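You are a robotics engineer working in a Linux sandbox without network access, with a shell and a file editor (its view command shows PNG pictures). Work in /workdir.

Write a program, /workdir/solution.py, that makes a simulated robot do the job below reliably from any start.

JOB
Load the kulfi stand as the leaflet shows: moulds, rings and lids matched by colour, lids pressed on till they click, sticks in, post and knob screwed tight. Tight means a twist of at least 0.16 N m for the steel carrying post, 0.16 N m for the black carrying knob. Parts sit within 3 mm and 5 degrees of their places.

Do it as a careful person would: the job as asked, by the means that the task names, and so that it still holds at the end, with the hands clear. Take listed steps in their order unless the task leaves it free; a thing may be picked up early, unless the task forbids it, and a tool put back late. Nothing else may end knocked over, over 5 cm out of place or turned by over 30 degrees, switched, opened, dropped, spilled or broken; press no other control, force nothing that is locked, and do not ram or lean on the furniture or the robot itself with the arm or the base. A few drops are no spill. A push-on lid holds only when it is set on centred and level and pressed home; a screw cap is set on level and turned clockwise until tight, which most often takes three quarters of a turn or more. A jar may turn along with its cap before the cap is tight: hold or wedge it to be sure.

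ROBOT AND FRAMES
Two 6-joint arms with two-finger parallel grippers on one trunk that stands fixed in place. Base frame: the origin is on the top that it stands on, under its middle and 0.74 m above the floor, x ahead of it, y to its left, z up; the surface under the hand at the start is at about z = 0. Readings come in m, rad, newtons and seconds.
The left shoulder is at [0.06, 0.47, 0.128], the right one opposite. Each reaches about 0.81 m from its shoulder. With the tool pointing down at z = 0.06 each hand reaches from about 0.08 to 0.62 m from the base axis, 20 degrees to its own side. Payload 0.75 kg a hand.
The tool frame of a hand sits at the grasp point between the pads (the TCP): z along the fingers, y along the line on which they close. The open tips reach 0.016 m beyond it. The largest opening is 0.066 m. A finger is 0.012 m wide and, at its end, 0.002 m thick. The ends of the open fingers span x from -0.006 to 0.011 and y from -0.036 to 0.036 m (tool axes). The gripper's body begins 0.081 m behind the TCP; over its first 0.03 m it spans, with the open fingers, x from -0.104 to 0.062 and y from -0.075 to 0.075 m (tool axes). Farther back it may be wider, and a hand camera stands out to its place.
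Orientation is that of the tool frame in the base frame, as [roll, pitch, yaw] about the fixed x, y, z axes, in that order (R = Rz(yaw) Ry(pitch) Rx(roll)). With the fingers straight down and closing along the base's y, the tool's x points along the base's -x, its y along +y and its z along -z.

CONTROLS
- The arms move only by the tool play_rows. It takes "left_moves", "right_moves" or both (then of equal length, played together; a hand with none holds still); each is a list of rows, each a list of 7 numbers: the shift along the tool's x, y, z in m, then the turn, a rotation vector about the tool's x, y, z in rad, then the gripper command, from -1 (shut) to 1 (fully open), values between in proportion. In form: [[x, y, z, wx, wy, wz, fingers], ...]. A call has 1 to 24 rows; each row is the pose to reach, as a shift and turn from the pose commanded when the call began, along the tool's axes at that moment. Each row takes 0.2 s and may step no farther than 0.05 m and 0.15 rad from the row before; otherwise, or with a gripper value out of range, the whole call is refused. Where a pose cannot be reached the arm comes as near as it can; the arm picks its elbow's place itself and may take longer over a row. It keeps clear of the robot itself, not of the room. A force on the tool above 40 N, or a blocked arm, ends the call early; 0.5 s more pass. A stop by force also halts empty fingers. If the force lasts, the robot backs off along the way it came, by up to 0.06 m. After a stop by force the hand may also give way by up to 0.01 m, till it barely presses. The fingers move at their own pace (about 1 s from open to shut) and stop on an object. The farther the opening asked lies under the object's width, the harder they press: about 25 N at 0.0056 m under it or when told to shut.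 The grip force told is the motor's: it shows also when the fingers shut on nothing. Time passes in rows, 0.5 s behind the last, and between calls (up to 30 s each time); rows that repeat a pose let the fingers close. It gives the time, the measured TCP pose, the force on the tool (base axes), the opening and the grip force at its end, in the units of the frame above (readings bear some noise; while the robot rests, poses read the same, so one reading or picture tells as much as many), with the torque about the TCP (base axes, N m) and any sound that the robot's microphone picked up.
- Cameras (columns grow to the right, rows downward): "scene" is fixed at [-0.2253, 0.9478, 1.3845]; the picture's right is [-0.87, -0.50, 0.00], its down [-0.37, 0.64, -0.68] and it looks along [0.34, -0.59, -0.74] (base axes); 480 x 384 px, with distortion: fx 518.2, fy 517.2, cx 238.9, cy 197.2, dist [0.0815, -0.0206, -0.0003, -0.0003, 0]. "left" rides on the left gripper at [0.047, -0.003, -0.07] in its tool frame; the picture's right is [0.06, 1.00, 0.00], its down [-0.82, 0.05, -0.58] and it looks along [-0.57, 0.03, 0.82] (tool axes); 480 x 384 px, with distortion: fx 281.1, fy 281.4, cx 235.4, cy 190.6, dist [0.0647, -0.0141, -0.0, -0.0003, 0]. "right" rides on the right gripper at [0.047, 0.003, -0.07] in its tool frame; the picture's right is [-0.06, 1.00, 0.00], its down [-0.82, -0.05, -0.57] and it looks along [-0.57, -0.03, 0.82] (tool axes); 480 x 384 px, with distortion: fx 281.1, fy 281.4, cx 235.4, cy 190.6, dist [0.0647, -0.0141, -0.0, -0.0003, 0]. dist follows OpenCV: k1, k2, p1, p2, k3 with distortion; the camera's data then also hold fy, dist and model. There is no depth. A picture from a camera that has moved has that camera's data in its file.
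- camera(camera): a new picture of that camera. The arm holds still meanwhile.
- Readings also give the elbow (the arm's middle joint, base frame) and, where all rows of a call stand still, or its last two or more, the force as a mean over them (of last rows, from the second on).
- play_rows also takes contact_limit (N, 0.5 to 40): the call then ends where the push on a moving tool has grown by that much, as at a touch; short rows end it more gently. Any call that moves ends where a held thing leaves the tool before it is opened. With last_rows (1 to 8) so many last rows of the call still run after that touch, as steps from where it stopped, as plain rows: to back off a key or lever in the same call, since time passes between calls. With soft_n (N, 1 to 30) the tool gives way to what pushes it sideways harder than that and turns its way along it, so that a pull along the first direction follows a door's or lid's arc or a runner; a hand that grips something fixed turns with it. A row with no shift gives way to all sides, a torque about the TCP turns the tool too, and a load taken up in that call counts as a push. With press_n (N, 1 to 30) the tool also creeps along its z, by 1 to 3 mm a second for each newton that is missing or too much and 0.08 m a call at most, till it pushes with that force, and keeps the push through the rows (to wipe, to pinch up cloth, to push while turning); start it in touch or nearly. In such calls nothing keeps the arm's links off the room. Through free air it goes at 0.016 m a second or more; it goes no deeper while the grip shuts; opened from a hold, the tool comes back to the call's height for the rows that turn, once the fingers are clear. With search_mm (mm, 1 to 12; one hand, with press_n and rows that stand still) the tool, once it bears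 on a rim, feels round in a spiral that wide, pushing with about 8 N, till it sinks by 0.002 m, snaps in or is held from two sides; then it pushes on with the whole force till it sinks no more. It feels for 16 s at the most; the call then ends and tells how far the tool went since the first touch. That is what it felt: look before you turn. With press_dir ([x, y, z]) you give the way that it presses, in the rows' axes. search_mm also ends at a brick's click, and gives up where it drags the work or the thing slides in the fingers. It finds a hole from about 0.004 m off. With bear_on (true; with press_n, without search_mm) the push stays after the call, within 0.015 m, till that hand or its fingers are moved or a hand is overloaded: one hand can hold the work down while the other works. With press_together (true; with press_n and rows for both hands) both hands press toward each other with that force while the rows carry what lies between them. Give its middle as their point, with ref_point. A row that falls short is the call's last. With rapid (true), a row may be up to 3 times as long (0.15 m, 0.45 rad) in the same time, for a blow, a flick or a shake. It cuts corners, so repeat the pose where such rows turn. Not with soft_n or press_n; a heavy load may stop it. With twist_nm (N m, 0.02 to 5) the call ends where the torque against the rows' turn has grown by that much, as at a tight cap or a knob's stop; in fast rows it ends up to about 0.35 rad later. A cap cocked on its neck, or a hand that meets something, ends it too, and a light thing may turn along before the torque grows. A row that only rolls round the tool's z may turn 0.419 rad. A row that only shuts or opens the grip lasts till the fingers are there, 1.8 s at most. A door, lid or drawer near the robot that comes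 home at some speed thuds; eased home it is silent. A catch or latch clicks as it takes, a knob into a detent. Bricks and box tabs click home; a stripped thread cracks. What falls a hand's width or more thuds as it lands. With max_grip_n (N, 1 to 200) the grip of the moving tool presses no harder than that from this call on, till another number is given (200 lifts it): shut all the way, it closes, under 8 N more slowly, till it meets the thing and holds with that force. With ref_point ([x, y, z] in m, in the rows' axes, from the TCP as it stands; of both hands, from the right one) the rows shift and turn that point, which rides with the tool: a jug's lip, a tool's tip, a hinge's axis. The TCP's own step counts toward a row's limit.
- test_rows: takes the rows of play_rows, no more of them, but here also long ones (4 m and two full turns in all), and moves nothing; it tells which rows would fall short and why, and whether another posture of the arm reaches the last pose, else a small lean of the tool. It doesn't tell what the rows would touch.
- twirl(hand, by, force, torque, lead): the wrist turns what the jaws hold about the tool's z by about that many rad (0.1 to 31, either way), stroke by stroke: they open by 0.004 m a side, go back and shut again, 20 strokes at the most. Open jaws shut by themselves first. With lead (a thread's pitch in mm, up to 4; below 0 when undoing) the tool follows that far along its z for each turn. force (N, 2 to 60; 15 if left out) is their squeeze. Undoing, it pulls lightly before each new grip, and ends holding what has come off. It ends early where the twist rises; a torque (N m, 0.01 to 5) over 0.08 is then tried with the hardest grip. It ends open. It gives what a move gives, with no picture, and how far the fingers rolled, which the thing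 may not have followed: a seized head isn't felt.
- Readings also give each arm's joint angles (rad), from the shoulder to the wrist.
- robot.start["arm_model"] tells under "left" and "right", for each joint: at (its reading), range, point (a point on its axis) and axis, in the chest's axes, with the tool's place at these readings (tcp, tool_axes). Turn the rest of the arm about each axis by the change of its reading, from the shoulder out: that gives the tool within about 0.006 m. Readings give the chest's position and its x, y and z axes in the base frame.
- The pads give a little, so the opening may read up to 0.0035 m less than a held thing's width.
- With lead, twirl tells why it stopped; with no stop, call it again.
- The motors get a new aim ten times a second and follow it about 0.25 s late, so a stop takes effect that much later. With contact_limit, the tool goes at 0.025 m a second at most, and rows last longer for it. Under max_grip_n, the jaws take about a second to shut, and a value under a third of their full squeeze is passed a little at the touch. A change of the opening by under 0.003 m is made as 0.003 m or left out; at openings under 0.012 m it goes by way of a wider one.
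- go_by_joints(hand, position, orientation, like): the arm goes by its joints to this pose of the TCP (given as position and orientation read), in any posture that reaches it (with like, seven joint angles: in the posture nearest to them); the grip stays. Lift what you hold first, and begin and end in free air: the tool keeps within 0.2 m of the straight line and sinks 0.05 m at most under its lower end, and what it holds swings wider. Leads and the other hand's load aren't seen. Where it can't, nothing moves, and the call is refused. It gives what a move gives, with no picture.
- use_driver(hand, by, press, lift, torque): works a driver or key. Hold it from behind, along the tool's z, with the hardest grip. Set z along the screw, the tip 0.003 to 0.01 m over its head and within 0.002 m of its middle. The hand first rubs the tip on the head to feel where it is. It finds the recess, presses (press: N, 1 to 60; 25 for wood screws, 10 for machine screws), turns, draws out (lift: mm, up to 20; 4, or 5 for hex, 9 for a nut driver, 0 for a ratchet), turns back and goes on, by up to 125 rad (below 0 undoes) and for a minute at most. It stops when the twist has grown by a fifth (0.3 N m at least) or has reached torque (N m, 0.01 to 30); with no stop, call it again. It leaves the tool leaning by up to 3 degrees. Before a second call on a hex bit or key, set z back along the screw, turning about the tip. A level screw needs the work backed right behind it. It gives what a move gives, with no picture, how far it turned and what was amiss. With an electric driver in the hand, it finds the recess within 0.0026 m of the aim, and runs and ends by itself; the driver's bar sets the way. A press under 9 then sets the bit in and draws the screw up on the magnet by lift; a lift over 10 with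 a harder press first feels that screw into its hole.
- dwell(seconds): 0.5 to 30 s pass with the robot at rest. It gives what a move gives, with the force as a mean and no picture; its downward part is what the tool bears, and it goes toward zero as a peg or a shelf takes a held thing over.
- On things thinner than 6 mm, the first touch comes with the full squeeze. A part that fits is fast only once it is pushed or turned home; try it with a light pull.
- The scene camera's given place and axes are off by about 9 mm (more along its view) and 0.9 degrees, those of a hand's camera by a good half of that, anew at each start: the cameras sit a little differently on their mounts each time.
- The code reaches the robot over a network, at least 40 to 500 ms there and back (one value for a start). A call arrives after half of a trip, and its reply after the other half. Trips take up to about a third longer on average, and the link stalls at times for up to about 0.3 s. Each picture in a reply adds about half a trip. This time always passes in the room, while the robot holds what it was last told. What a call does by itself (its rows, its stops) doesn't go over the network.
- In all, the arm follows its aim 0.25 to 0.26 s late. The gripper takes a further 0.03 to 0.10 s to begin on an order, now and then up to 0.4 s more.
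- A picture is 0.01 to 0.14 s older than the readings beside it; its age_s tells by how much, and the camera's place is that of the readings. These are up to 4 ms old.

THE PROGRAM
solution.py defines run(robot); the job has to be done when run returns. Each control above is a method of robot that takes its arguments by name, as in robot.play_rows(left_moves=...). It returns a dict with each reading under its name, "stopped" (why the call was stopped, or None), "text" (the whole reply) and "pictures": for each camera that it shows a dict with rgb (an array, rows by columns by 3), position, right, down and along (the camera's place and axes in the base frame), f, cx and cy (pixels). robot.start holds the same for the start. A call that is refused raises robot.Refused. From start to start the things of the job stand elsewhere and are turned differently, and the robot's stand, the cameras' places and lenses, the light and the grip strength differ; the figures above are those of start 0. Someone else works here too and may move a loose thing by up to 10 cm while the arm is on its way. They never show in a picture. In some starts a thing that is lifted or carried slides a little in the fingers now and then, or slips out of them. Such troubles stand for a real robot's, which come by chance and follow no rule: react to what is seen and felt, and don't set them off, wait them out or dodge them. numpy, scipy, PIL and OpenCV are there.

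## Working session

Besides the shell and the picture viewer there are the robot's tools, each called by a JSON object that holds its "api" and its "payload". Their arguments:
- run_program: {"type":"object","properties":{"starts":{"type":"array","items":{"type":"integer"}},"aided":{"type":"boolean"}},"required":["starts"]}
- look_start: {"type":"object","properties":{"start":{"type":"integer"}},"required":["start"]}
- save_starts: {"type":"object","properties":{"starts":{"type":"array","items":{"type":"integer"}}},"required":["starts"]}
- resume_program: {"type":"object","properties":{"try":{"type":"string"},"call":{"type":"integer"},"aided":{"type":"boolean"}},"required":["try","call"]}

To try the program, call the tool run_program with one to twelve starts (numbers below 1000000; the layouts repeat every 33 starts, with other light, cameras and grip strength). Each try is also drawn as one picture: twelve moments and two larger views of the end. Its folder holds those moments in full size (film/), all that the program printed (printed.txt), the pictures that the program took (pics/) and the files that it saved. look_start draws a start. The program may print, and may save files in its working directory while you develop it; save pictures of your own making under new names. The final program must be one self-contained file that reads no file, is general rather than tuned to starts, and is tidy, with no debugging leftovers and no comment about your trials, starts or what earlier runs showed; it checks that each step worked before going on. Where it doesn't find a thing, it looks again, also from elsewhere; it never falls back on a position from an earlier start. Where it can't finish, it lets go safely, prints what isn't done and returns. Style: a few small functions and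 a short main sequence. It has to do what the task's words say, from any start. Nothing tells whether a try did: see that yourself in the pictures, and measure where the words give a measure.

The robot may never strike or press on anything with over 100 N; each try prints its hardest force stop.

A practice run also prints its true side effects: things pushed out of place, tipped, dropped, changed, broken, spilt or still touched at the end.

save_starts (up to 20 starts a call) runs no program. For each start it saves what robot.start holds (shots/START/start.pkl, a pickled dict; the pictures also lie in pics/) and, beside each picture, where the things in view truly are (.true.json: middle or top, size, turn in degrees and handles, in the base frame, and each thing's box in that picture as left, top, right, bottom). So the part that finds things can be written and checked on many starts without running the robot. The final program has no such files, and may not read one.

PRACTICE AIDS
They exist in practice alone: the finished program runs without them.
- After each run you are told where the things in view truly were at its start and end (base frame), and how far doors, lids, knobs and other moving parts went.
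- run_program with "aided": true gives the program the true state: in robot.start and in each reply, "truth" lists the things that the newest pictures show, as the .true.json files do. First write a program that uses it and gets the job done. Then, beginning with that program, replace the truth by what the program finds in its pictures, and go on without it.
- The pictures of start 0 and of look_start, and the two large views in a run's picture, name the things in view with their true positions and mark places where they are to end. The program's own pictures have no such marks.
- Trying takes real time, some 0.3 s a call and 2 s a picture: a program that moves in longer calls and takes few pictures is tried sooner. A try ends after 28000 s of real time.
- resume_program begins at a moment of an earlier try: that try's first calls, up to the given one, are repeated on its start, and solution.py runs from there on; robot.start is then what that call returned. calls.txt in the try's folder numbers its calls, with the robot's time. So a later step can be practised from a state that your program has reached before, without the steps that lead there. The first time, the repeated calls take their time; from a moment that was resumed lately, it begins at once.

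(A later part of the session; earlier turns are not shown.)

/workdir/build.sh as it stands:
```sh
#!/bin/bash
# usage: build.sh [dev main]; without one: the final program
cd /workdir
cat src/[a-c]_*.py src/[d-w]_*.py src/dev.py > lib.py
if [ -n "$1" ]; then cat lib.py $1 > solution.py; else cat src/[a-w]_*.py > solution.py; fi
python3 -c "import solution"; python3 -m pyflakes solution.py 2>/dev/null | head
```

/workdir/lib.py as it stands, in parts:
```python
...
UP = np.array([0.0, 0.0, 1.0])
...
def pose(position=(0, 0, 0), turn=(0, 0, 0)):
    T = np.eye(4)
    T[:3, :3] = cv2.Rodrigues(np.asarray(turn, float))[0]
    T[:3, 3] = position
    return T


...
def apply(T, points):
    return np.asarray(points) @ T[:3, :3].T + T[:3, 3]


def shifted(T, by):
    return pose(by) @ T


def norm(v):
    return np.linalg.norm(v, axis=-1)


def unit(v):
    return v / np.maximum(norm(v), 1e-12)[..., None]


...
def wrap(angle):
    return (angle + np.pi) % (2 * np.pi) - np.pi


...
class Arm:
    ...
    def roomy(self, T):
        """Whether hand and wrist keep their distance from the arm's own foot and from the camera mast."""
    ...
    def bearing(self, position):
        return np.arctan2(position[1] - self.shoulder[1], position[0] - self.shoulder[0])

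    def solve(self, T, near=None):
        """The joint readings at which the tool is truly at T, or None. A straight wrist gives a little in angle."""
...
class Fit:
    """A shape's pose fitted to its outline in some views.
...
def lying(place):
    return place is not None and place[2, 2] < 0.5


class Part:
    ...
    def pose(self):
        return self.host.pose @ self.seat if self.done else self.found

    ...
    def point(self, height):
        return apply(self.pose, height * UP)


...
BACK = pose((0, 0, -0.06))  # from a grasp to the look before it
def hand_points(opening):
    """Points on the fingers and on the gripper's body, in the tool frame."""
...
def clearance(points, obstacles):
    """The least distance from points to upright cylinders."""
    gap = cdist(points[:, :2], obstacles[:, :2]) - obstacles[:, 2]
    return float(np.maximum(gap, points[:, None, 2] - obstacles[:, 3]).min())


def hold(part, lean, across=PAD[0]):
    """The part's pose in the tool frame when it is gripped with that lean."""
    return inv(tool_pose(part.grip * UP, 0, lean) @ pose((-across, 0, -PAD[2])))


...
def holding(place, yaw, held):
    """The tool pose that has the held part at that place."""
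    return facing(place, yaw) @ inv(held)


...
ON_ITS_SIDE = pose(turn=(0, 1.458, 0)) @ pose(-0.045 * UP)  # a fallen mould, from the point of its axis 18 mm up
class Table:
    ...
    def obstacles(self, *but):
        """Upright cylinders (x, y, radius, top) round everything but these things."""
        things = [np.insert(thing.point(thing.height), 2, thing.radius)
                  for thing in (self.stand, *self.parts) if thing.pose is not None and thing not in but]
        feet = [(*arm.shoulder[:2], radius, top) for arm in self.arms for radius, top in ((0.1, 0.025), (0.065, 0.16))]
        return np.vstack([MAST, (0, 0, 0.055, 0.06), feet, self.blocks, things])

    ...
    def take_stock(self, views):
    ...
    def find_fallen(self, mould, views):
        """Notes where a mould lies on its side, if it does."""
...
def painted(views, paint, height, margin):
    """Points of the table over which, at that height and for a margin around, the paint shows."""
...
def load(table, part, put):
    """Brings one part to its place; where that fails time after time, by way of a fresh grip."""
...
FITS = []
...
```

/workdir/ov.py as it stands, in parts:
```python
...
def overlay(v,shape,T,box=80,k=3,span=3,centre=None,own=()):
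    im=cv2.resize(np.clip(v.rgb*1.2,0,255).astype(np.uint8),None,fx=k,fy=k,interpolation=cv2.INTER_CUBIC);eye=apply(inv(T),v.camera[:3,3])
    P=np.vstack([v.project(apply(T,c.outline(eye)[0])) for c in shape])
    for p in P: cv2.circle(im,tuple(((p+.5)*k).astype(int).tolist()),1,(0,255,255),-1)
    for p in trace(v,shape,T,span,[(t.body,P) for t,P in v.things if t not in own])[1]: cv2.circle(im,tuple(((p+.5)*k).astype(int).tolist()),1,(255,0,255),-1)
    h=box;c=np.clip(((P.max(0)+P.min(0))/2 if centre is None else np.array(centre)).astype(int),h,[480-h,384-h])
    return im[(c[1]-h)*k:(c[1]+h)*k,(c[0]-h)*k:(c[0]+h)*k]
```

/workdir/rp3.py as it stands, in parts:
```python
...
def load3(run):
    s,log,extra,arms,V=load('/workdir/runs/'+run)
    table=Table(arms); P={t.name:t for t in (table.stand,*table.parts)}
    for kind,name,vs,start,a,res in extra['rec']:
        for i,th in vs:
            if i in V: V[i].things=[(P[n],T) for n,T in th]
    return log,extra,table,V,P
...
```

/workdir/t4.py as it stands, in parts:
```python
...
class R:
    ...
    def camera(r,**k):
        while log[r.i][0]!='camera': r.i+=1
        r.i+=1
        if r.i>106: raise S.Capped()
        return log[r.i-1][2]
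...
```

```bash
cd /workdir && cat rp3.py; cat > t15.py <<'EOF'
from rp3 import *
import time, pickle
def setup(s, k=1):
    run='042_start%d'%s
    log,extra,table,V,P=load3(run)
    lines=open(f'runs/{run}/notes.txt').read().split('\n')
    at=[int(l.split()[0]) for l in lines if 'EMULATED' in l][0]
    ends=[int(l.split()[0]) for l in lines if 'survey [' in l and int(l.split()[0])>at]
    name=[' '.join(l.split()[2:4]) for l in lines if '=====' in l and int(l.split()[0])>at][0]
    cp=pickle.load(open(f'runs/{run}/cp_toppled.pkl','rb'))
    for t,x in zip([table.stand]+table.parts,cp['things']): t.found,t.done=x[:2]
    sets=[[V[i] for i in sorted(V) if end-45<i<=end] for end in ends[:k]]
    for vs in sets:
        for v in vs: v.things=[]
    return table,P[name],sets
if __name__=='__main__':
  for s in map(int,sys.argv[1:]):
    table,m,sets=setup(s,2)
    table.take_stock(sets[0])
    for views in sets:
        table.find_fallen(m,views)
        if lying(m.found): break
    print(s,m.name,m.point(m.grip),m.found[:3,2],[(p.name[:3],p.point(0)[:2].round(3)) for p in table.parts if p is not m and p.pose is not None and norm(p.point(0)-m.point(m.grip))<0.16])
    ob=table.obstacles(m); pts=hand_points(0.0615)
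    for arm in table.arms:
      for lean in (0.6,0.8,1.0,1.2,1.4,-0.6,-0.8,-1.0,-1.2,-1.4):
        held=hold(m,lean)
        for yaw in np.arctan2(m.found[1,2],m.found[0,2])+np.array([0,np.pi]):
            T=holding(m.found,yaw,held)
            if T[2,2]>-0.3: continue
            poses=[T,shifted(T,.05*UP),T@BACK]
            swept=np.vstack([apply(T@pose((0,0,-b)),pts) for b in (0,.02,.04,.06)])
            print('  ',arm.name,lean,'turn %.2f'%wrap(yaw-arm.bearing(T[:3,3])),'stretch %.3f'%max(map(arm.stretch,poses)),[int(arm.roomy(S)) for S in poses],[int(arm.solve(S) is not None) for S in poses],'room %.4f'%clearance(swept,ob))
EOF
./build.sh ex/topple.py; time python3 t15.py 399 401 425
```

```text
from ov import *
def load3(run):
    s,log,extra,arms,V=load('/workdir/runs/'+run)
    table=Table(arms); P={t.name:t for t in (table.stand,*table.parts)}
    for kind,name,vs,start,a,res in extra['rec']:
        for i,th in vs:
            if i in V: V[i].things=[(P[n],T) for n,T in th]
    return log,extra,table,V,P
def crop(v,point,h=60,k=4,gain=1.3):
    im=cv2.resize(np.clip(v.lens['rgb']*gain,0,255).astype(np.uint8),None,fx=k,fy=k,interpolation=cv2.INTER_CUBIC)
    c=np.clip(v.project(np.array(point)).astype(int),h,[480-h,384-h])
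    return im[(c[1]-h)*k:(c[1]+h)*k,(c[0]-h)*k:(c[0]+h)*k]
399 yellow mould [0.2131 0.2539 0.0201] [0.9827 0.1523 0.105 ] [('red', array([0.355, 0.189])), ('blu', array([0.277, 0.189]))]
   left 0.6 turn 1.08 stretch 0.406 [1, 1, 1] [1, 1, 1] room -0.0120
   left 0.8 turn 1.08 stretch 0.385 [1, 1, 1] [1, 1, 1] room -0.0109
   left 1.0 turn 1.09 stretch 0.362 [1, 1, 1] [1, 1, 1] room -0.0123
   left 1.2 turn 1.09 stretch 0.339 [1, 1, 1] [1, 1, 1] room -0.0106
   left 1.4 turn 1.10 stretch 0.317 [1, 1, 1] [1, 1, 1] room 0.0001
   left -0.6 turn -2.05 stretch 0.404 [1, 1, 1] [1, 1, 1] room -0.0106
   left -0.8 turn -2.04 stretch 0.382 [1, 1, 1] [1, 1, 1] room -0.0128
   left -1.0 turn -2.04 stretch 0.359 [1, 1, 1] [1, 1, 1] room -0.0127
   left -1.2 turn -2.03 stretch 0.337 [1, 1, 1] [1, 1, 1] room -0.0099
   left -1.4 turn -2.03 stretch 0.315 [1, 1, 1] [1, 1, 1] room 0.0002
   right 0.6 turn -1.20 stretch 0.838 [1, 1, 1] [0, 0, 0] room -0.0120
   right 0.8 turn -1.20 stretch 0.821 [1, 1, 1] [0, 0, 0] room -0.0109
   right 1.0 turn -1.20 stretch 0.802 [1, 1, 1] [0, 0, 0] room -0.0123
   right 1.2 turn -1.20 stretch 0.783 [1, 1, 1] [0, 0, 0] room -0.0106
   right 1.4 turn -1.20 stretch 0.764 [1, 1, 1] [0, 0, 0] room 0.0001
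   right -0.6 turn 1.94 stretch 0.836 [1, 1, 1] [0, 0, 0] room -0.0106
   right -0.8 turn 1.94 stretch 0.819 [1, 1, 1] [0, 0, 0] room -0.0128
   right -1.0 turn 1.93 stretch 0.800 [1, 1, 1] [0, 0, 0] room -0.0127
   right -1.2 turn 1.93 stretch 0.781 [1, 1, 1] [0, 0, 0] room -0.0099
   right -1.4 turn 1.93 stretch 0.762 [1, 1, 1] [0, 0, 0] room 0.0002
401 yellow mould [0.0796 0.2654 0.0211] [-0.6718  0.7325  0.1099] [('blu', array([0.214, 0.252]))]
   left 0.6 turn -2.47 stretch 0.146 [0, 0, 0] [1, 1, 1] room -0.0271
   left 0.8 turn -2.47 stretch 0.166 [0, 0, 0] [1, 1, 1] room -0.0162
   left 1.0 turn -2.48 stretch 0.191 [0, 0, 1] [1, 1, 1] room -0.0162
   left 1.2 turn -2.48 stretch 0.218 [0, 0, 1] [1, 1, 1] room -0.0114
   left 1.4 turn -2.48 stretch 0.249 [0, 0, 1] [1, 1, 1] room 0.0035
   left -0.6 turn 0.66 stretch 0.148 [0, 0, 0] [1, 1, 1] room -0.0162
   left -0.8 turn 0.65 stretch 0.169 [0, 0, 0] [1, 1, 1] room -0.0157
   left -1.0 turn 0.65 stretch 0.195 [0, 0, 1] [1, 1, 1] room -0.0048
   left -1.2 turn 0.64 stretch 0.221 [0, 0, 1] [1, 1, 1] room 0.0160
   left -1.4 turn 0.64 stretch 0.253 [0, 0, 1] [1, 1, 1] room 0.0168
   right 0.6 turn 0.76 stretch 0.897 [1, 1, 1] [0, 0, 0] room -0.0271
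   right 0.8 turn 0.76 stretch 0.869 [1, 1, 1] [0, 0, 0] room -0.0162
   right 1.0 turn 0.76 stretch 0.838 [1, 1, 1] [0, 0, 0] room -0.0162
   right 1.2 turn 0.76 stretch 0.803 [1, 1, 1] [0, 0, 0] room -0.0114
   right 1.4 turn 0.77 stretch 0.767 [1, 1, 1] [0, 0, 0] room 0.0035
   right -0.6 turn -2.38 stretch 0.894 [1, 1, 1] [0, 0, 0] room -0.0162
   right -0.8 turn -2.38 stretch 0.866 [1, 1, 1] [0, 0, 0] room -0.0157
   right -1.0 turn -2.37 stretch 0.834 [1, 1, 1] [0, 0, 0] room -0.0048
   right -1.2 turn -2.37 stretch 0.799 [1, 1, 1] [0, 0, 0] room 0.0160
   right -1.4 turn -2.37 stretch 0.762 [1, 1, 1] [0, 0, 0] room 0.0168
425 blue mould [0.0362 0.1411 0.0211] [-0.9817  0.1546  0.1112] [('yel', array([0.049, 0.219]))]
   left 0.6 turn -1.63 stretch 0.379 [0, 0, 0] [1, 1, 1] room 0.0104
   left 0.8 turn -1.63 stretch 0.371 [0, 0, 0] [1, 1, 1] room 0.0040
   left 1.0 turn -1.64 stretch 0.366 [0, 0, 0] [1, 1, 1] room -0.0037
   left 1.2 turn -1.64 stretch 0.364 [0, 0, 0] [1, 1, 1] room -0.0031
   left 1.4 turn -1.64 stretch 0.366 [0, 0, 0] [1, 1, 1] room 0.0046
   left -0.6 turn 1.50 stretch 0.378 [0, 0, 0] [1, 1, 1] room 0.0100
   left -0.8 turn 1.49 stretch 0.370 [0, 0, 0] [1, 1, 1] room 0.0034
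   left -1.0 turn 1.49 stretch 0.366 [0, 0, 0] [1, 1, 1] room -0.0040
   left -1.2 turn 1.48 stretch 0.364 [0, 0, 0] [1, 1, 1] room -0.0027
   left -1.4 turn 1.48 stretch 0.366 [0, 0, 0] [1, 1, 1] room 0.0055
   right 0.6 turn 1.36 stretch 0.685 [0, 0, 0] [0, 0, 0] room 0.0104
   right 0.8 turn 1.36 stretch 0.672 [0, 0, 0] [0, 0, 0] room 0.0040
   right 1.0 turn 1.37 stretch 0.660 [0, 0, 0] [0, 0, 0] room -0.0037
   right 1.2 turn 1.37 stretch 0.647 [0, 0, 0] [0, 0, 0] room -0.0031
   right 1.4 turn 1.37 stretch 0.636 [0, 0, 0] [0, 0, 0] room 0.0046
   right -0.6 turn -1.77 stretch 0.683 [0, 0, 0] [0, 0, 0] room 0.0100
   right -0.8 turn -1.77 stretch 0.671 [0, 0, 0] [0, 0, 0] room 0.0034
   right -1.0 turn -1.77 stretch 0.658 [0, 0, 0] [0, 0, 0] room -0.0040
   right -1.2 turn -1.76 stretch 0.646 [0, 0, 0] [0, 0, 0] room -0.0027
   right -1.4 turn -1.76 stretch 0.635 [0, 0, 0] [0, 0, 0] room 0.0055
real	1m3.434s
user	1m2.964s
sys	0m3.752s
```

```bash
cd /workdir && grep -v "survey scores\|CHECKPOINT\|calib" runs/042_start407/notes.txt | cut -c1-220 | head -60; python3 - <<'EOF'
import re,glob
for f in sorted(glob.glob('runs/0[2-4]*/notes.txt')):
    L=open(f).read().split('\n')
    for i,l in enumerate(L):
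        if 'TROUBLE' in l and ('left the fingers' in l or 'lost its load' in l):
            part=[x for x in L[:i] if '=====' in x][-1].split()[2:4]
            print(f[5:18],part,'|',' '.join(L[i-2].split()[:4]),'|',' '.join(L[i-1].split()[:9]),'|',l[:40])
EOF
```

```text
  87 survey [('red', [0.271, 0.132]), ('yel', [0.196, 0.297]), ('gre', [0.4, 0.186]), ('blu', [0.082, 0.06]), ('ora', [0.325, 0.27]), ('pur', [0.4, 0.267]), ('red', [0.358, -0.297]), ('yel', [0.295, -0.48]), ('gre', [0.1
  87 ===== red mould clock None real 234 cpu 22
  87 plan red mould 0.225 left lean 0.35 turn -0.0 None
  89 measure red mould 110 0.88 [ 4.1 -1.1 -3.3  0.  -0.  -0. ] [ 0.2751  0.1309 -0.0003]
  91 measure red mould 104 0.72 [ 0.2 -0.7  0.6 -0.  -0.   0. ] [0.2753 0.1303 0.0003]
  93 settle take [-0.2 -0.8 -0.9]
  94 grip 0.041 30.0
  96   ! play_rows stopped in row 1 (left hand): the held thing left the tool; the commanded pose is now the measured one {}
  97 TROUBLE it has left the fingers
  97 ===== red mould clock None real 259 cpu 23
  97 plan red mould 0.225 left lean 0.35 turn -0.0 None
  99 measure red mould 4 0.03 [-1.8 -7.2  0.  -0.   0.   0. ] [0.2735 0.123  0.0003]
 145 survey [('red', None), ('yel', [0.196, 0.297]), ('gre', [0.4, 0.186]), ('blu', [0.082, 0.06]), ('ora', [0.325, 0.27]), ('pur', [0.4, 0.267]), ('red', [0.358, -0.297]), ('yel', [0.295, -0.48]), ('gre', [0.121, -0.153
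 145 fallen? red mould True [0.232  0.1143 0.018 ] [-0.8886 -0.4448  0.1124] [(0.68, 366), (0.68, 364), (0.67, 361)]
 145 plan red mould 1.8675 right lean -1.0 turn -0.77 [ 0.1   -0.234]
 149 measure red mould 122 0.73 [ 1.  -0.1  1.1 15.6 29.6  0. ] [0.2738 0.134  0.014 ]
 151 measure red mould 253 0.76 [-0.5 -0.4 -0.   9.8  5.6  0. ] [0.2741 0.1336 0.015 ]
 153 settle take [0.1 0.3 0.2]
 154 grip 0.041 30.1
 159 EMULATED TOPPLE 2.7281
 160 TROUBLE emulated
 160 ===== red mould clock 318.7 real 591 cpu 70
 160 plan red mould 2.5846 right lean -1.1 turn -0.79 [ 0.1   -0.234]
 162 measure red mould 85 0.49 [  5.9   2.1  -5.3  32.6 108.7  -0. ] [0.2805 0.1316 0.0171]
 164 measure red mould 252 0.76 [  -6.5    1.7   -1.6  -40.8 -134.9    0. ] [0.2808 0.1332 0.0132]
 167 settle take [ 0.4 -1.2 -0.6]
 168 grip 0.0406 30.0
 169 SET DOWN
 172 in hand red mould 10 59 0.46 [-0.3 -0.4 -1.3  0.1  3.9 -0. ] w 0.0406
 174 settle set_down [ 0.2 -0.3  0.1]
 176 sink [ 0.8 -2.8  2.6] z 0.6 [-0.3  0.4  1.3]
 179 plan red mould 0.0 right lean 0.2 turn -0.0 None
 181 measure red mould 151 0.87 [-1.5  1.7 -0.4  0.  -0.  -0. ] [ 0.0992 -0.235  -0.0004]
 183 measure red mould 110 0.67 [ 0.4  0.9 -0.  -0.  -0.   0. ] [ 0.0996 -0.2342 -0.0005]
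 186 settle take [ 0.1  0.1 -0.5]
 187 grip 0.0406 29.6
 190 in hand red mould 10 76 0.82 [-0.4  0.   1.2 -4.   1.9  0. ] w 0.0406
 190 stand True 1 110 0.83 [ 0.2  0.1 -0.1  0.1 -0.1 -0.1] [ 0.2942 -0.0176 -0.0001] yaw -1.45
 193 in hand red mould 10 52 0.7 [ 0.2 -0.1 -0.2 -0.5 -1.4  0. ] w 0.0406
 193 stand True 1 198 0.86 [-0.3 -0.3 -0.1  0.1  0.   1.3] [ 0.2939 -0.0173 -0.0001] yaw -1.449
 197 settle bring [-0.1  0.6  0. ] 6.8
 199 sink [-1.1 -1.1 -0.2] z 9.2 [ 0.8 -0.2  1.3]
 200 stand True 1 89 0.86 [-0.1 -0.4 -0.3 -0.1  0.   0.6] [ 0.2935 -0.0172 -0.0003] yaw -1.449
 200 release [-1.1 -1.1  0.8] vs nominal [-0.7 -1.2  1. ]
 204 measure red mould 84 0.88 [-0.   0.9 -0.7 -2.1  2.1 -0. ] [ 0.3028 -0.0846  0.0075]
 204 ===== yellow mould clock None real 708 cpu 85
 204 CAPPED
 204 END real 708 cpu 85 MB 218
021_start18/n ['blue', 'lid'] | 358 survey red mould's | 374 ! play_rows stopped in row 4 (right hand): |  374 TROUBLE blue lid: the right hand me
021_start18/n ['blue', 'lid'] | 394 survey red mould's | 410 ! play_rows stopped in row 4 (right hand): |  410 TROUBLE blue lid: the right hand me
021_start18/n ['blue', 'lid'] | 430 survey red mould's | 446 ! play_rows stopped in row 4 (right hand): |  446 TROUBLE blue lid: the right hand me
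021_start18/n ['blue', 'lid'] | 466 survey red mould's | 482 ! play_rows stopped in row 4 (right hand): |  482 TROUBLE blue lid: the right hand me
021_start18/n ['blue', 'lid'] | 502 survey red mould's | 518 ! play_rows stopped in row 4 (right hand): |  518 TROUBLE blue lid: the right hand me
021_start4/no ['green', 'mould'] | 92 leave 0.0 -0.0 | 93 ! play_rows stopped in row 4 (left hand): |   93 TROUBLE green mould: the left hand 
025_start38/n ['knob'] | 55 leave 0.0 -0.0 | 56 ! play_rows stopped in row 3 (left hand): |   56 TROUBLE knob: the left hand met som
027_start111/ ['green', 'lid'] | 297 ! play_rows stopped | 299 ! play_rows stopped in row 10 (right hand): |  299 TROUBLE the right hand met somethin
027_start111/ ['green', 'lid'] | 315 ! play_rows stopped | 317 ! play_rows stopped in row 9 (right hand): |  317 TROUBLE the right hand met somethin
027_start111/ ['green', 'lid'] | 333 ! play_rows stopped | 335 ! play_rows stopped in row 10 (right hand): |  335 TROUBLE the right hand met somethin
027_start111/ ['green', 'lid'] | 350 ! play_rows stopped | 353 ! play_rows stopped in row 7 (right hand): |  353 TROUBLE the right hand met somethin
027_start111/ ['green', 'lid'] | 369 ! play_rows stopped | 371 ! play_rows stopped in row 9 (right hand): |  371 TROUBLE the right hand met somethin
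027_start111/ ['green', 'lid'] | 386 ! play_rows stopped | 389 ! play_rows stopped in row 6 (right hand): |  389 TROUBLE the right hand met somethin
031_start249/ ['blue', 'mould'] | 234 grip 0.041 30.8 | 235 ! play_rows stopped in row 6 (left hand): |  235 TROUBLE the left hand met something
031_start251/ ['yellow', 'lid'] | 302 measure yellow lid | 304 ! play_rows stopped in row 5 (right hand): |  304 TROUBLE the right hand met somethin
033_start299/ ['post', 'clock'] | 544 settle take [ | 545 grip 0.0251 21.6 |  548 TROUBLE it has left the fingers
035_start372/ ['orange', 'mould'] | 213 grip 0.0399 33.0 | 214 ! play_rows stopped in row 6 (left hand): |  214 TROUBLE the left hand met something
041_start410/ ['blue', 'mould'] | 94 grip 0.0407 32.6 | 95 ! play_rows stopped in row 6 (left hand): |   95 TROUBLE the left hand met something
041_start411/ ['post', 'clock'] | 590 grip 0.0248 32.8 | 591 ! play_rows stopped in row 4 (right hand): |  591 TROUBLE the right hand met somethin
042_start407/ ['red', 'mould'] | 94 grip 0.041 30.0 | 96 ! play_rows stopped in row 1 (left hand): |   97 TROUBLE it has left the fingers
```

```bash
cd /workdir && cat > t16.py <<'EOF'
import pickle,sys,numpy as np
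np.set_printoptions(precision=3,suppress=True,linewidth=200)
s,log,extra=pickle.load(open('runs/%s/log.pkl'%sys.argv[1],'rb'))
last={}
for i,(fn,k,r) in enumerate(log,1):
    for t in r.get('truth') or []:
        if 'kulfi mould' in t['name']:
            c=np.array(t.get('centre',t.get('middle')))
            if t['name'] in last and np.linalg.norm(c-last[t['name']][0])>0.004: print(i,fn,t['name'],c,'last seen',last[t['name']][1])
            last[t['name']]=c,i
    if len(sys.argv)>2 and int(sys.argv[2])<=i<=int(sys.argv[3]) and fn=='play_rows':
        a=[x for x in k if 'moves' in x][0][:-6]; print(i,a,len(k[a+'_moves']),np.array(r[a+'_position']),np.array(r[a+'_orientation']),'elbow',np.array(r[a+'_elbow']))
EOF
python3 t16.py 042_start407 144 190; ls runs/042_start407/film
```

```text
95 play_rows red kulfi mould [0.264 0.128 0.055] last seen 94
96 play_rows red kulfi mould [0.23  0.118 0.018] last seen 95
144 left 9 [0.499 0.324 0.294] [-3.131  0.04   2.785] elbow [0.23  0.414 0.376]
146 left 10 [0.35  0.512 0.268] [-3.121  0.115 -3.009] elbow [0.033 0.466 0.433]
147 right 24 [0.202 0.076 0.176] [ 3.073  0.162 -1.84 ] elbow [ 0.125 -0.243  0.323]
148 right 2 [0.193 0.084 0.172] [ 3.074  0.187 -1.824] elbow [ 0.121 -0.242  0.322]
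150 right 15 [0.171 0.095 0.082] [ 3.061  0.442 -2.743] elbow [ 0.077 -0.244  0.333]
152 right 3 [0.185 0.103 0.053] [ 3.051  0.445 -2.764] elbow [ 0.084 -0.232  0.318]
153 right 5 [0.196 0.108 0.03 ] [ 3.057  0.445 -2.756] elbow [ 0.089 -0.222  0.305]
154 right 1 [0.197 0.109 0.029] [ 3.06   0.447 -2.756] elbow [ 0.09  -0.222  0.304]
155 play_rows red kulfi mould [0.231 0.116 0.065] last seen 154
155 right 6 [0.197 0.107 0.077] [ 3.066  0.443 -2.75 ] elbow [ 0.089 -0.231  0.317]
156 right 3 [0.197 0.107 0.078] [ 3.066  0.441 -2.75 ] elbow [ 0.089 -0.231  0.317]
157 play_rows red kulfi mould [0.232 0.117 0.026] last seen 156
157 right 7 [0.196 0.106 0.024] [-2.843  0.69  -2.55 ] elbow [ 0.061 -0.197  0.266]
158 play_rows red kulfi mould [0.237 0.118 0.018] last seen 157
158 right 1 [0.197 0.103 0.021] [-2.821  0.681 -2.55 ] elbow [ 0.061 -0.196  0.264]
159 right 4 [0.197 0.104 0.021] [-2.824  0.682 -2.55 ] elbow [ 0.061 -0.196  0.264]
160 play_rows blue kulfi mould [0.043 0.091 0.018] last seen 159
160 right 6 [0.151 0.104 0.058] [-2.751  0.612 -2.482] elbow [ 0.041 -0.196  0.262]
161 right 18 [0.193 0.083 0.171] [ 3.06   0.18  -1.834] elbow [ 0.122 -0.242  0.322]
163 right 16 [0.175 0.095 0.076] [ 3.063  0.454 -2.784] elbow [ 0.077 -0.24   0.329]
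165 right 3 [0.197 0.104 0.054] [ 3.06   0.324 -2.742] elbow [ 0.099 -0.225  0.307]
166 right 5 [0.204 0.11  0.032] [ 3.053  0.334 -2.735] elbow [ 0.103 -0.218  0.296]
167 right 1 [0.204 0.108 0.031] [ 3.063  0.328 -2.742] elbow [ 0.103 -0.218  0.295]
168 right 1 [0.205 0.109 0.03 ] [ 3.052  0.332 -2.749] elbow [ 0.103 -0.217  0.295]
169 play_rows red kulfi mould [0.238 0.117 0.065] last seen 168
169 right 6 [0.205 0.108 0.078] [ 3.056  0.326 -2.744] elbow [ 0.102 -0.225  0.307]
170 play_rows red kulfi mould [ 0.101 -0.241  0.168] last seen 169
170 right 24 [ 0.087 -0.237  0.195] [ 3.03  -0.801 -1.693] elbow [ 0.076 -0.38   0.42 ]
171 play_rows red kulfi mould [ 0.104 -0.232  0.091] last seen 170
171 right 4 [ 0.091 -0.221  0.115] [ 3.007 -1.043 -1.677] elbow [ 0.091 -0.3    0.38 ]
173 right 1 [ 0.091 -0.22   0.115] [ 3.032 -1.044 -1.703] elbow [ 0.091 -0.299  0.38 ]
174 right 1 [ 0.091 -0.22   0.119] [ 3.021 -1.039 -1.693] elbow [ 0.09  -0.302  0.382]
175 play_rows red kulfi mould [ 0.105 -0.229  0.059] last seen 174
175 right 6 [ 0.091 -0.218  0.083] [ 3.051 -1.028 -1.723] elbow [ 0.093 -0.285  0.37 ]
176 play_rows red kulfi mould [ 0.105 -0.232  0.05 ] last seen 175
176 right 6 [ 0.09  -0.22   0.074] [ 3.051 -1.063 -1.721] elbow [ 0.094 -0.277  0.363]
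177 right 3 [ 0.09  -0.22   0.074] [ 3.053 -1.064 -1.721] elbow [ 0.094 -0.277  0.363]
178 right 1 [ 0.09  -0.22   0.074] [ 3.051 -1.063 -1.721] elbow [ 0.094 -0.277  0.363]
179 right 6 [ 0.102 -0.168  0.107] [ 3.04  -1.079 -1.7  ] elbow [ 0.098 -0.257  0.344]
180 right 15 [ 0.093 -0.219  0.171] [ 3.065  0.056 -1.768] elbow [ 0.05  -0.521  0.429]
182 right 5 [ 0.088 -0.235  0.15 ] [ 3.07   0.255 -1.794] elbow [ 0.042 -0.574  0.415]
184 right 3 [ 0.089 -0.227  0.114] [ 3.065  0.248 -1.798] elbow [ 0.046 -0.551  0.423]
185 right 5 [ 0.094 -0.222  0.089] [ 3.077  0.239 -1.812] elbow [ 0.049 -0.53   0.428]
186 right 1 [ 0.093 -0.222  0.089] [ 3.07   0.24  -1.806] elbow [ 0.049 -0.53   0.428]
187 right 1 [ 0.092 -0.222  0.088] [ 3.064  0.239 -1.808] elbow [ 0.049 -0.53   0.428]
188 play_rows red kulfi mould [ 0.104 -0.235  0.097] last seen 187
188 right 6 [ 0.09  -0.224  0.138] [ 3.063  0.232 -1.793] elbow [ 0.045 -0.554  0.422]
189 play_rows red kulfi mould [ 0.294 -0.102  0.197] last seen 188
189 right 15 [ 0.287 -0.094  0.239] [ 3.067  0.235 -2.146] elbow [ 0.111 -0.392  0.42 ]
191 play_rows red kulfi mould [ 0.305 -0.078  0.119] last seen 190
192 play_rows red kulfi mould [ 0.306 -0.08   0.104] last seen 191
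198 play_rows red kulfi mould [ 0.305 -0.079  0.065] last seen 197
199 play_rows red kulfi mould [ 0.304 -0.08   0.057] last seen 198
00_0s.png
01_19s.png
02_47s.png
03_68s.png
04_88s.png
05_106s.png
06_137s.png
07_176s.png
08_214s.png
09_255s.png
10_349s.png
11_402s.png
```

View /workdir/runs/042_start407/film.png

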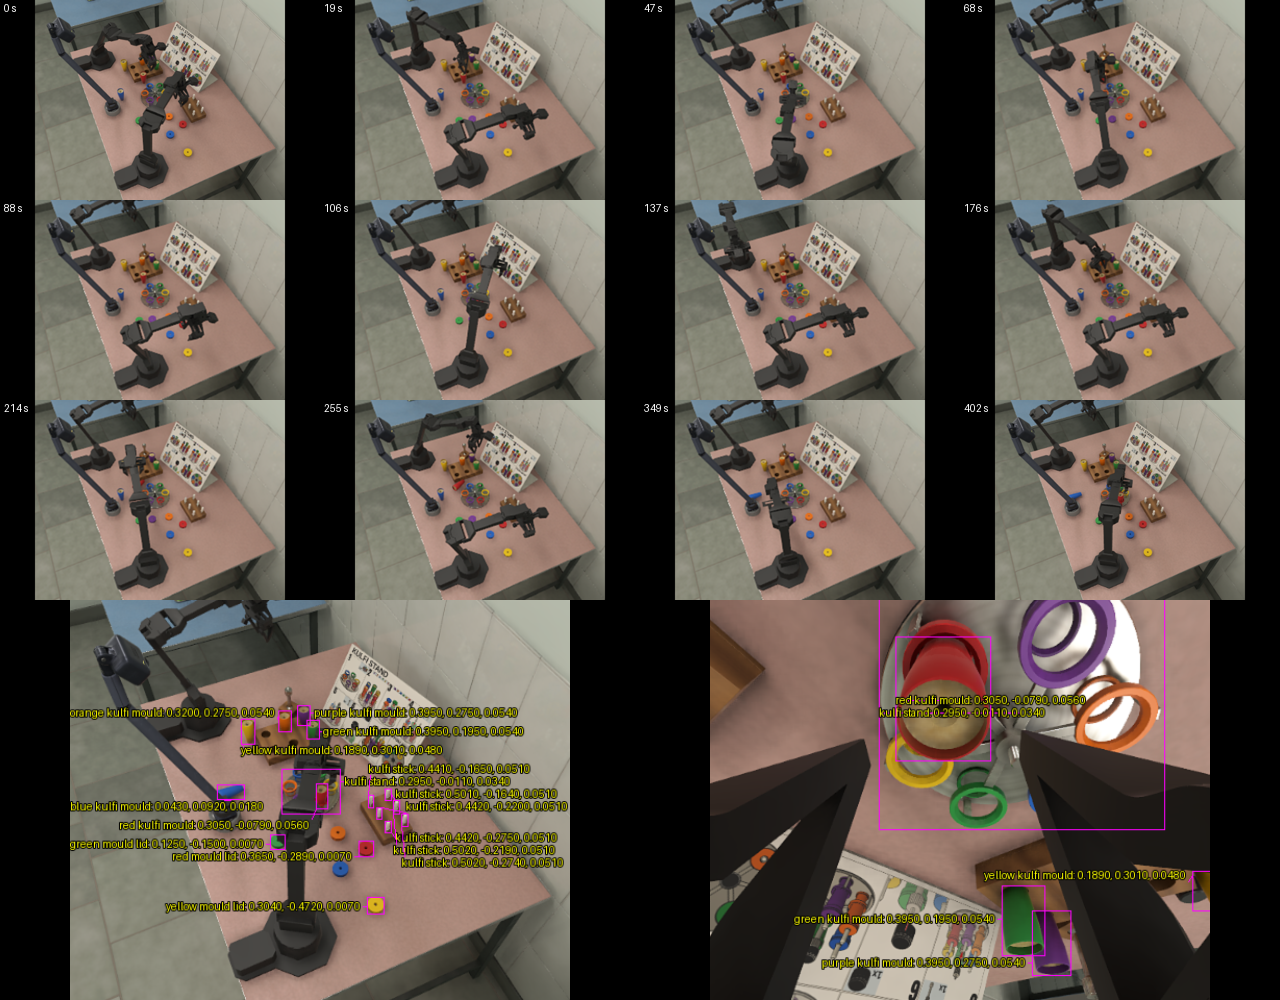

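```bash
cd /workdir && cat > t17.py <<'EOF'
from t15 import *
ims=[]
for s in map(int,sys.argv[1:]):
    table,m,sets=setup(s,1)
    views=sets[0]; FITS.clear()
    table.find_fallen(m,views)
    f=max(FITS,key=lambda f:f.score); mid=apply(f.pose,0.045*UP)
    print(s,f.share,f.count,mid,f.pose[:3,2])
    vs=sorted(views, key=lambda view: -unit(mid - view.camera[:3, 3]) @ view.camera[:3, 2])[:3]
    ims+=[cv2.resize(overlay(v,m.shape,f.pose,70,3),(400,400)) for v in vs]
cv2.imwrite('v/a.png',np.vstack([np.hstack(ims[i:i+3]) for i in range(0,len(ims),3)])[...,::-1])
EOF
time python3 t17.py 416 399 410
```

```text
416 0.32860520094562645 139 [0.0744 0.287  0.0182] [-0.9851 -0.1305  0.1116]
399 0.367032967032967 167 [0.1814 0.2498 0.0168] [0.9849 0.1382 0.1044]
410 0.4421768707482993 195 [0.0796 0.1579 0.0174] [ 0.9948 -0.0243  0.099 ]
real	0m20.605s
user	0m19.567s
sys	0m1.225s
```

View /workdir/v/a.png

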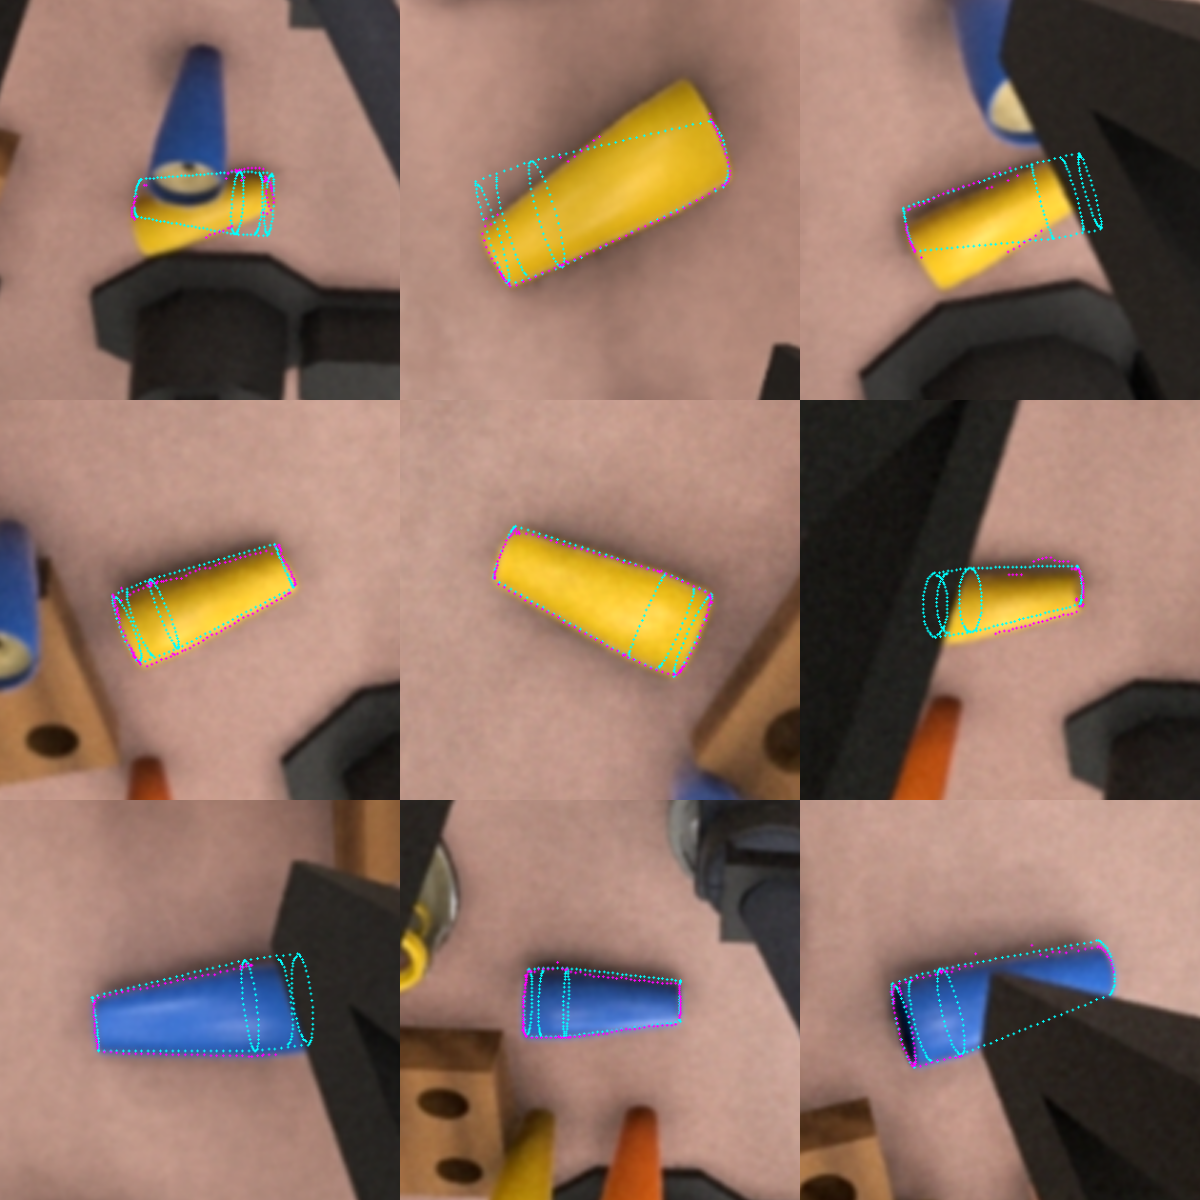

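```bash
cd /workdir && cat > t18.py <<'EOF'
from t15 import *
from multiprocessing import Pool
cv2.setNumThreads(1)
VAR={'old':(3,(12,8,5,3),.01),'a':(3,(20,14,10,7),.015),'b':(2,(20,14,10,6),.015),'c':(1,(20,14,10,5),.015)}
def one(s):
    table,m,sets=setup(s,3); out=[]
    for views in sets:
      for mould in [m]+([x for x in table.moulds if x is not m and not x.done][:2] if views is sets[0] else []):
        patch=painted(views,mould.colour,0.018,0)
        for thing in (table.stand,table.lids[table.moulds.index(mould)]):
            patch=patch if thing.pose is None else patch[norm(patch-thing.point(0.018))>thing.radius+0.01]
        line='%d %s n%d '%(s,'*' if mould is m else ' ',len(patch))
        if len(patch)>8:
            middle=patch[cdist(patch,patch).sum(1).argmin()]
            vs=sorted(views,key=lambda view:-unit(middle-view.camera[:3,3])@view.camera[:3,2])
            for k,(n,spans,pl) in VAR.items():
                fits=[Fit(vs[:n],mould.shape,pose(middle,(0,0,yaw))@ON_ITS_SIDE,np.array([0,pl,pl,.3,0,0]),spans,.05) for yaw in np.arange(12)*np.pi/6]
                f=max(fits,key=lambda f:f.score); a=np.arctan2(f.pose[1,2],f.pose[0,2])
                g=max([x for x in fits if x.pose[:3,2]@f.pose[:3,2]<0],key=lambda f:f.score)
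                line+='| %s %.2f/%.2f %3d %5.2f '%(k,f.share,g.share,f.count,a)
        out.append(line)
    return out
if __name__=='__main__':
    with Pool(4) as p:
        for o in p.map(one,[396,399,401,410,413,416,425,419],1): print('\n'.join(o))
EOF
nproc; time OMP_NUM_THREADS=1 OPENBLAS_NUM_THREADS=1 python3 t18.py
```

```text
Shell command timed out.
Tool interaction exceeded 880.0 seconds.
```

```bash

```

```text
(no output)
```

```bash
pkill -f t18.py; nproc; free -m | head -2
```

```text
2
               total        used        free      shared  buff/cache   available
Mem:            3984         280        3796          13          62        3704
```

```bash
cd /workdir && python3 - <<'EOF'
s=open('t18.py').read()
s=s.replace("from multiprocessing import Pool\n","").replace("setup(s,3)","setup(s,2)").replace("[:2] if views","[:1] if views")
s=s[:s.index("if __name__")]+"print('\\n'.join(one(int(sys.argv[1]))),flush=True)\n"
open('t18.py','w').write(s)
EOF
export OMP_NUM_THREADS=1 OPENBLAS_NUM_THREADS=1; time (echo 416 399 410 413 401 419 | xargs -n1 -P2 timeout 90 python3 t18.py)
```

```text
399 * n28 | old 0.37/0.35 167  0.14 | a 0.66/0.44 300  0.13 | b 0.61/0.42 236  0.15 | c 0.66/0.52 119  0.18 
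399   n8 
399 * n28 | old 0.63/0.32 263  0.15 | a 0.68/0.40 284  0.14 | b 0.69/0.42 157  0.14 | c 0.67/0.46 104  0.15 
416 * n26 | old 0.33/0.28 139 -3.01 | a 0.46/0.46 247  0.35 | b 0.59/0.45 184  0.39 | c 0.61/0.41 103  0.29 
416   n5 
416 * n23 | old 0.35/0.29 188  0.35 | a 0.54/0.34 287  0.34 | b 0.62/0.34 222  0.35 | c 0.38/0.38  78 -0.03 
410 * n28 | old 0.44/0.37 195 -0.02 | a 0.67/0.45 305 -0.03 | b 0.69/0.40 210 -0.08 | c 0.88/0.40  87 -0.07 
410   n2 
413 * n28 | old 0.47/0.32 249 -0.97 | a 0.68/0.42 364 -0.95 | b 0.63/0.42 234 -0.93 | c 0.73/0.42 120 -0.95 
413   n5 
419 * n1 
419   n9 | old 0.22/0.17 116  1.31 | a 0.29/0.26 151  1.32 | b 0.37/0.30 127  1.32 | c 0.29/0.21  46 -2.07 
419 * n0 
401 * n27 | old 0.65/0.25 293  2.31 | a 0.74/0.38 331  2.32 | b 0.71/0.45 184  2.31 | c 0.84/0.37  77  2.33 
401   n1 
401 * n26 | old 0.62/0.25 322  2.30 | a 0.73/0.41 377  2.31 | b 0.74/0.38 257  2.31 | c 0.70/0.44 115  2.24 
real	0m26.835s
user	0m43.162s
sys	0m3.693s
```

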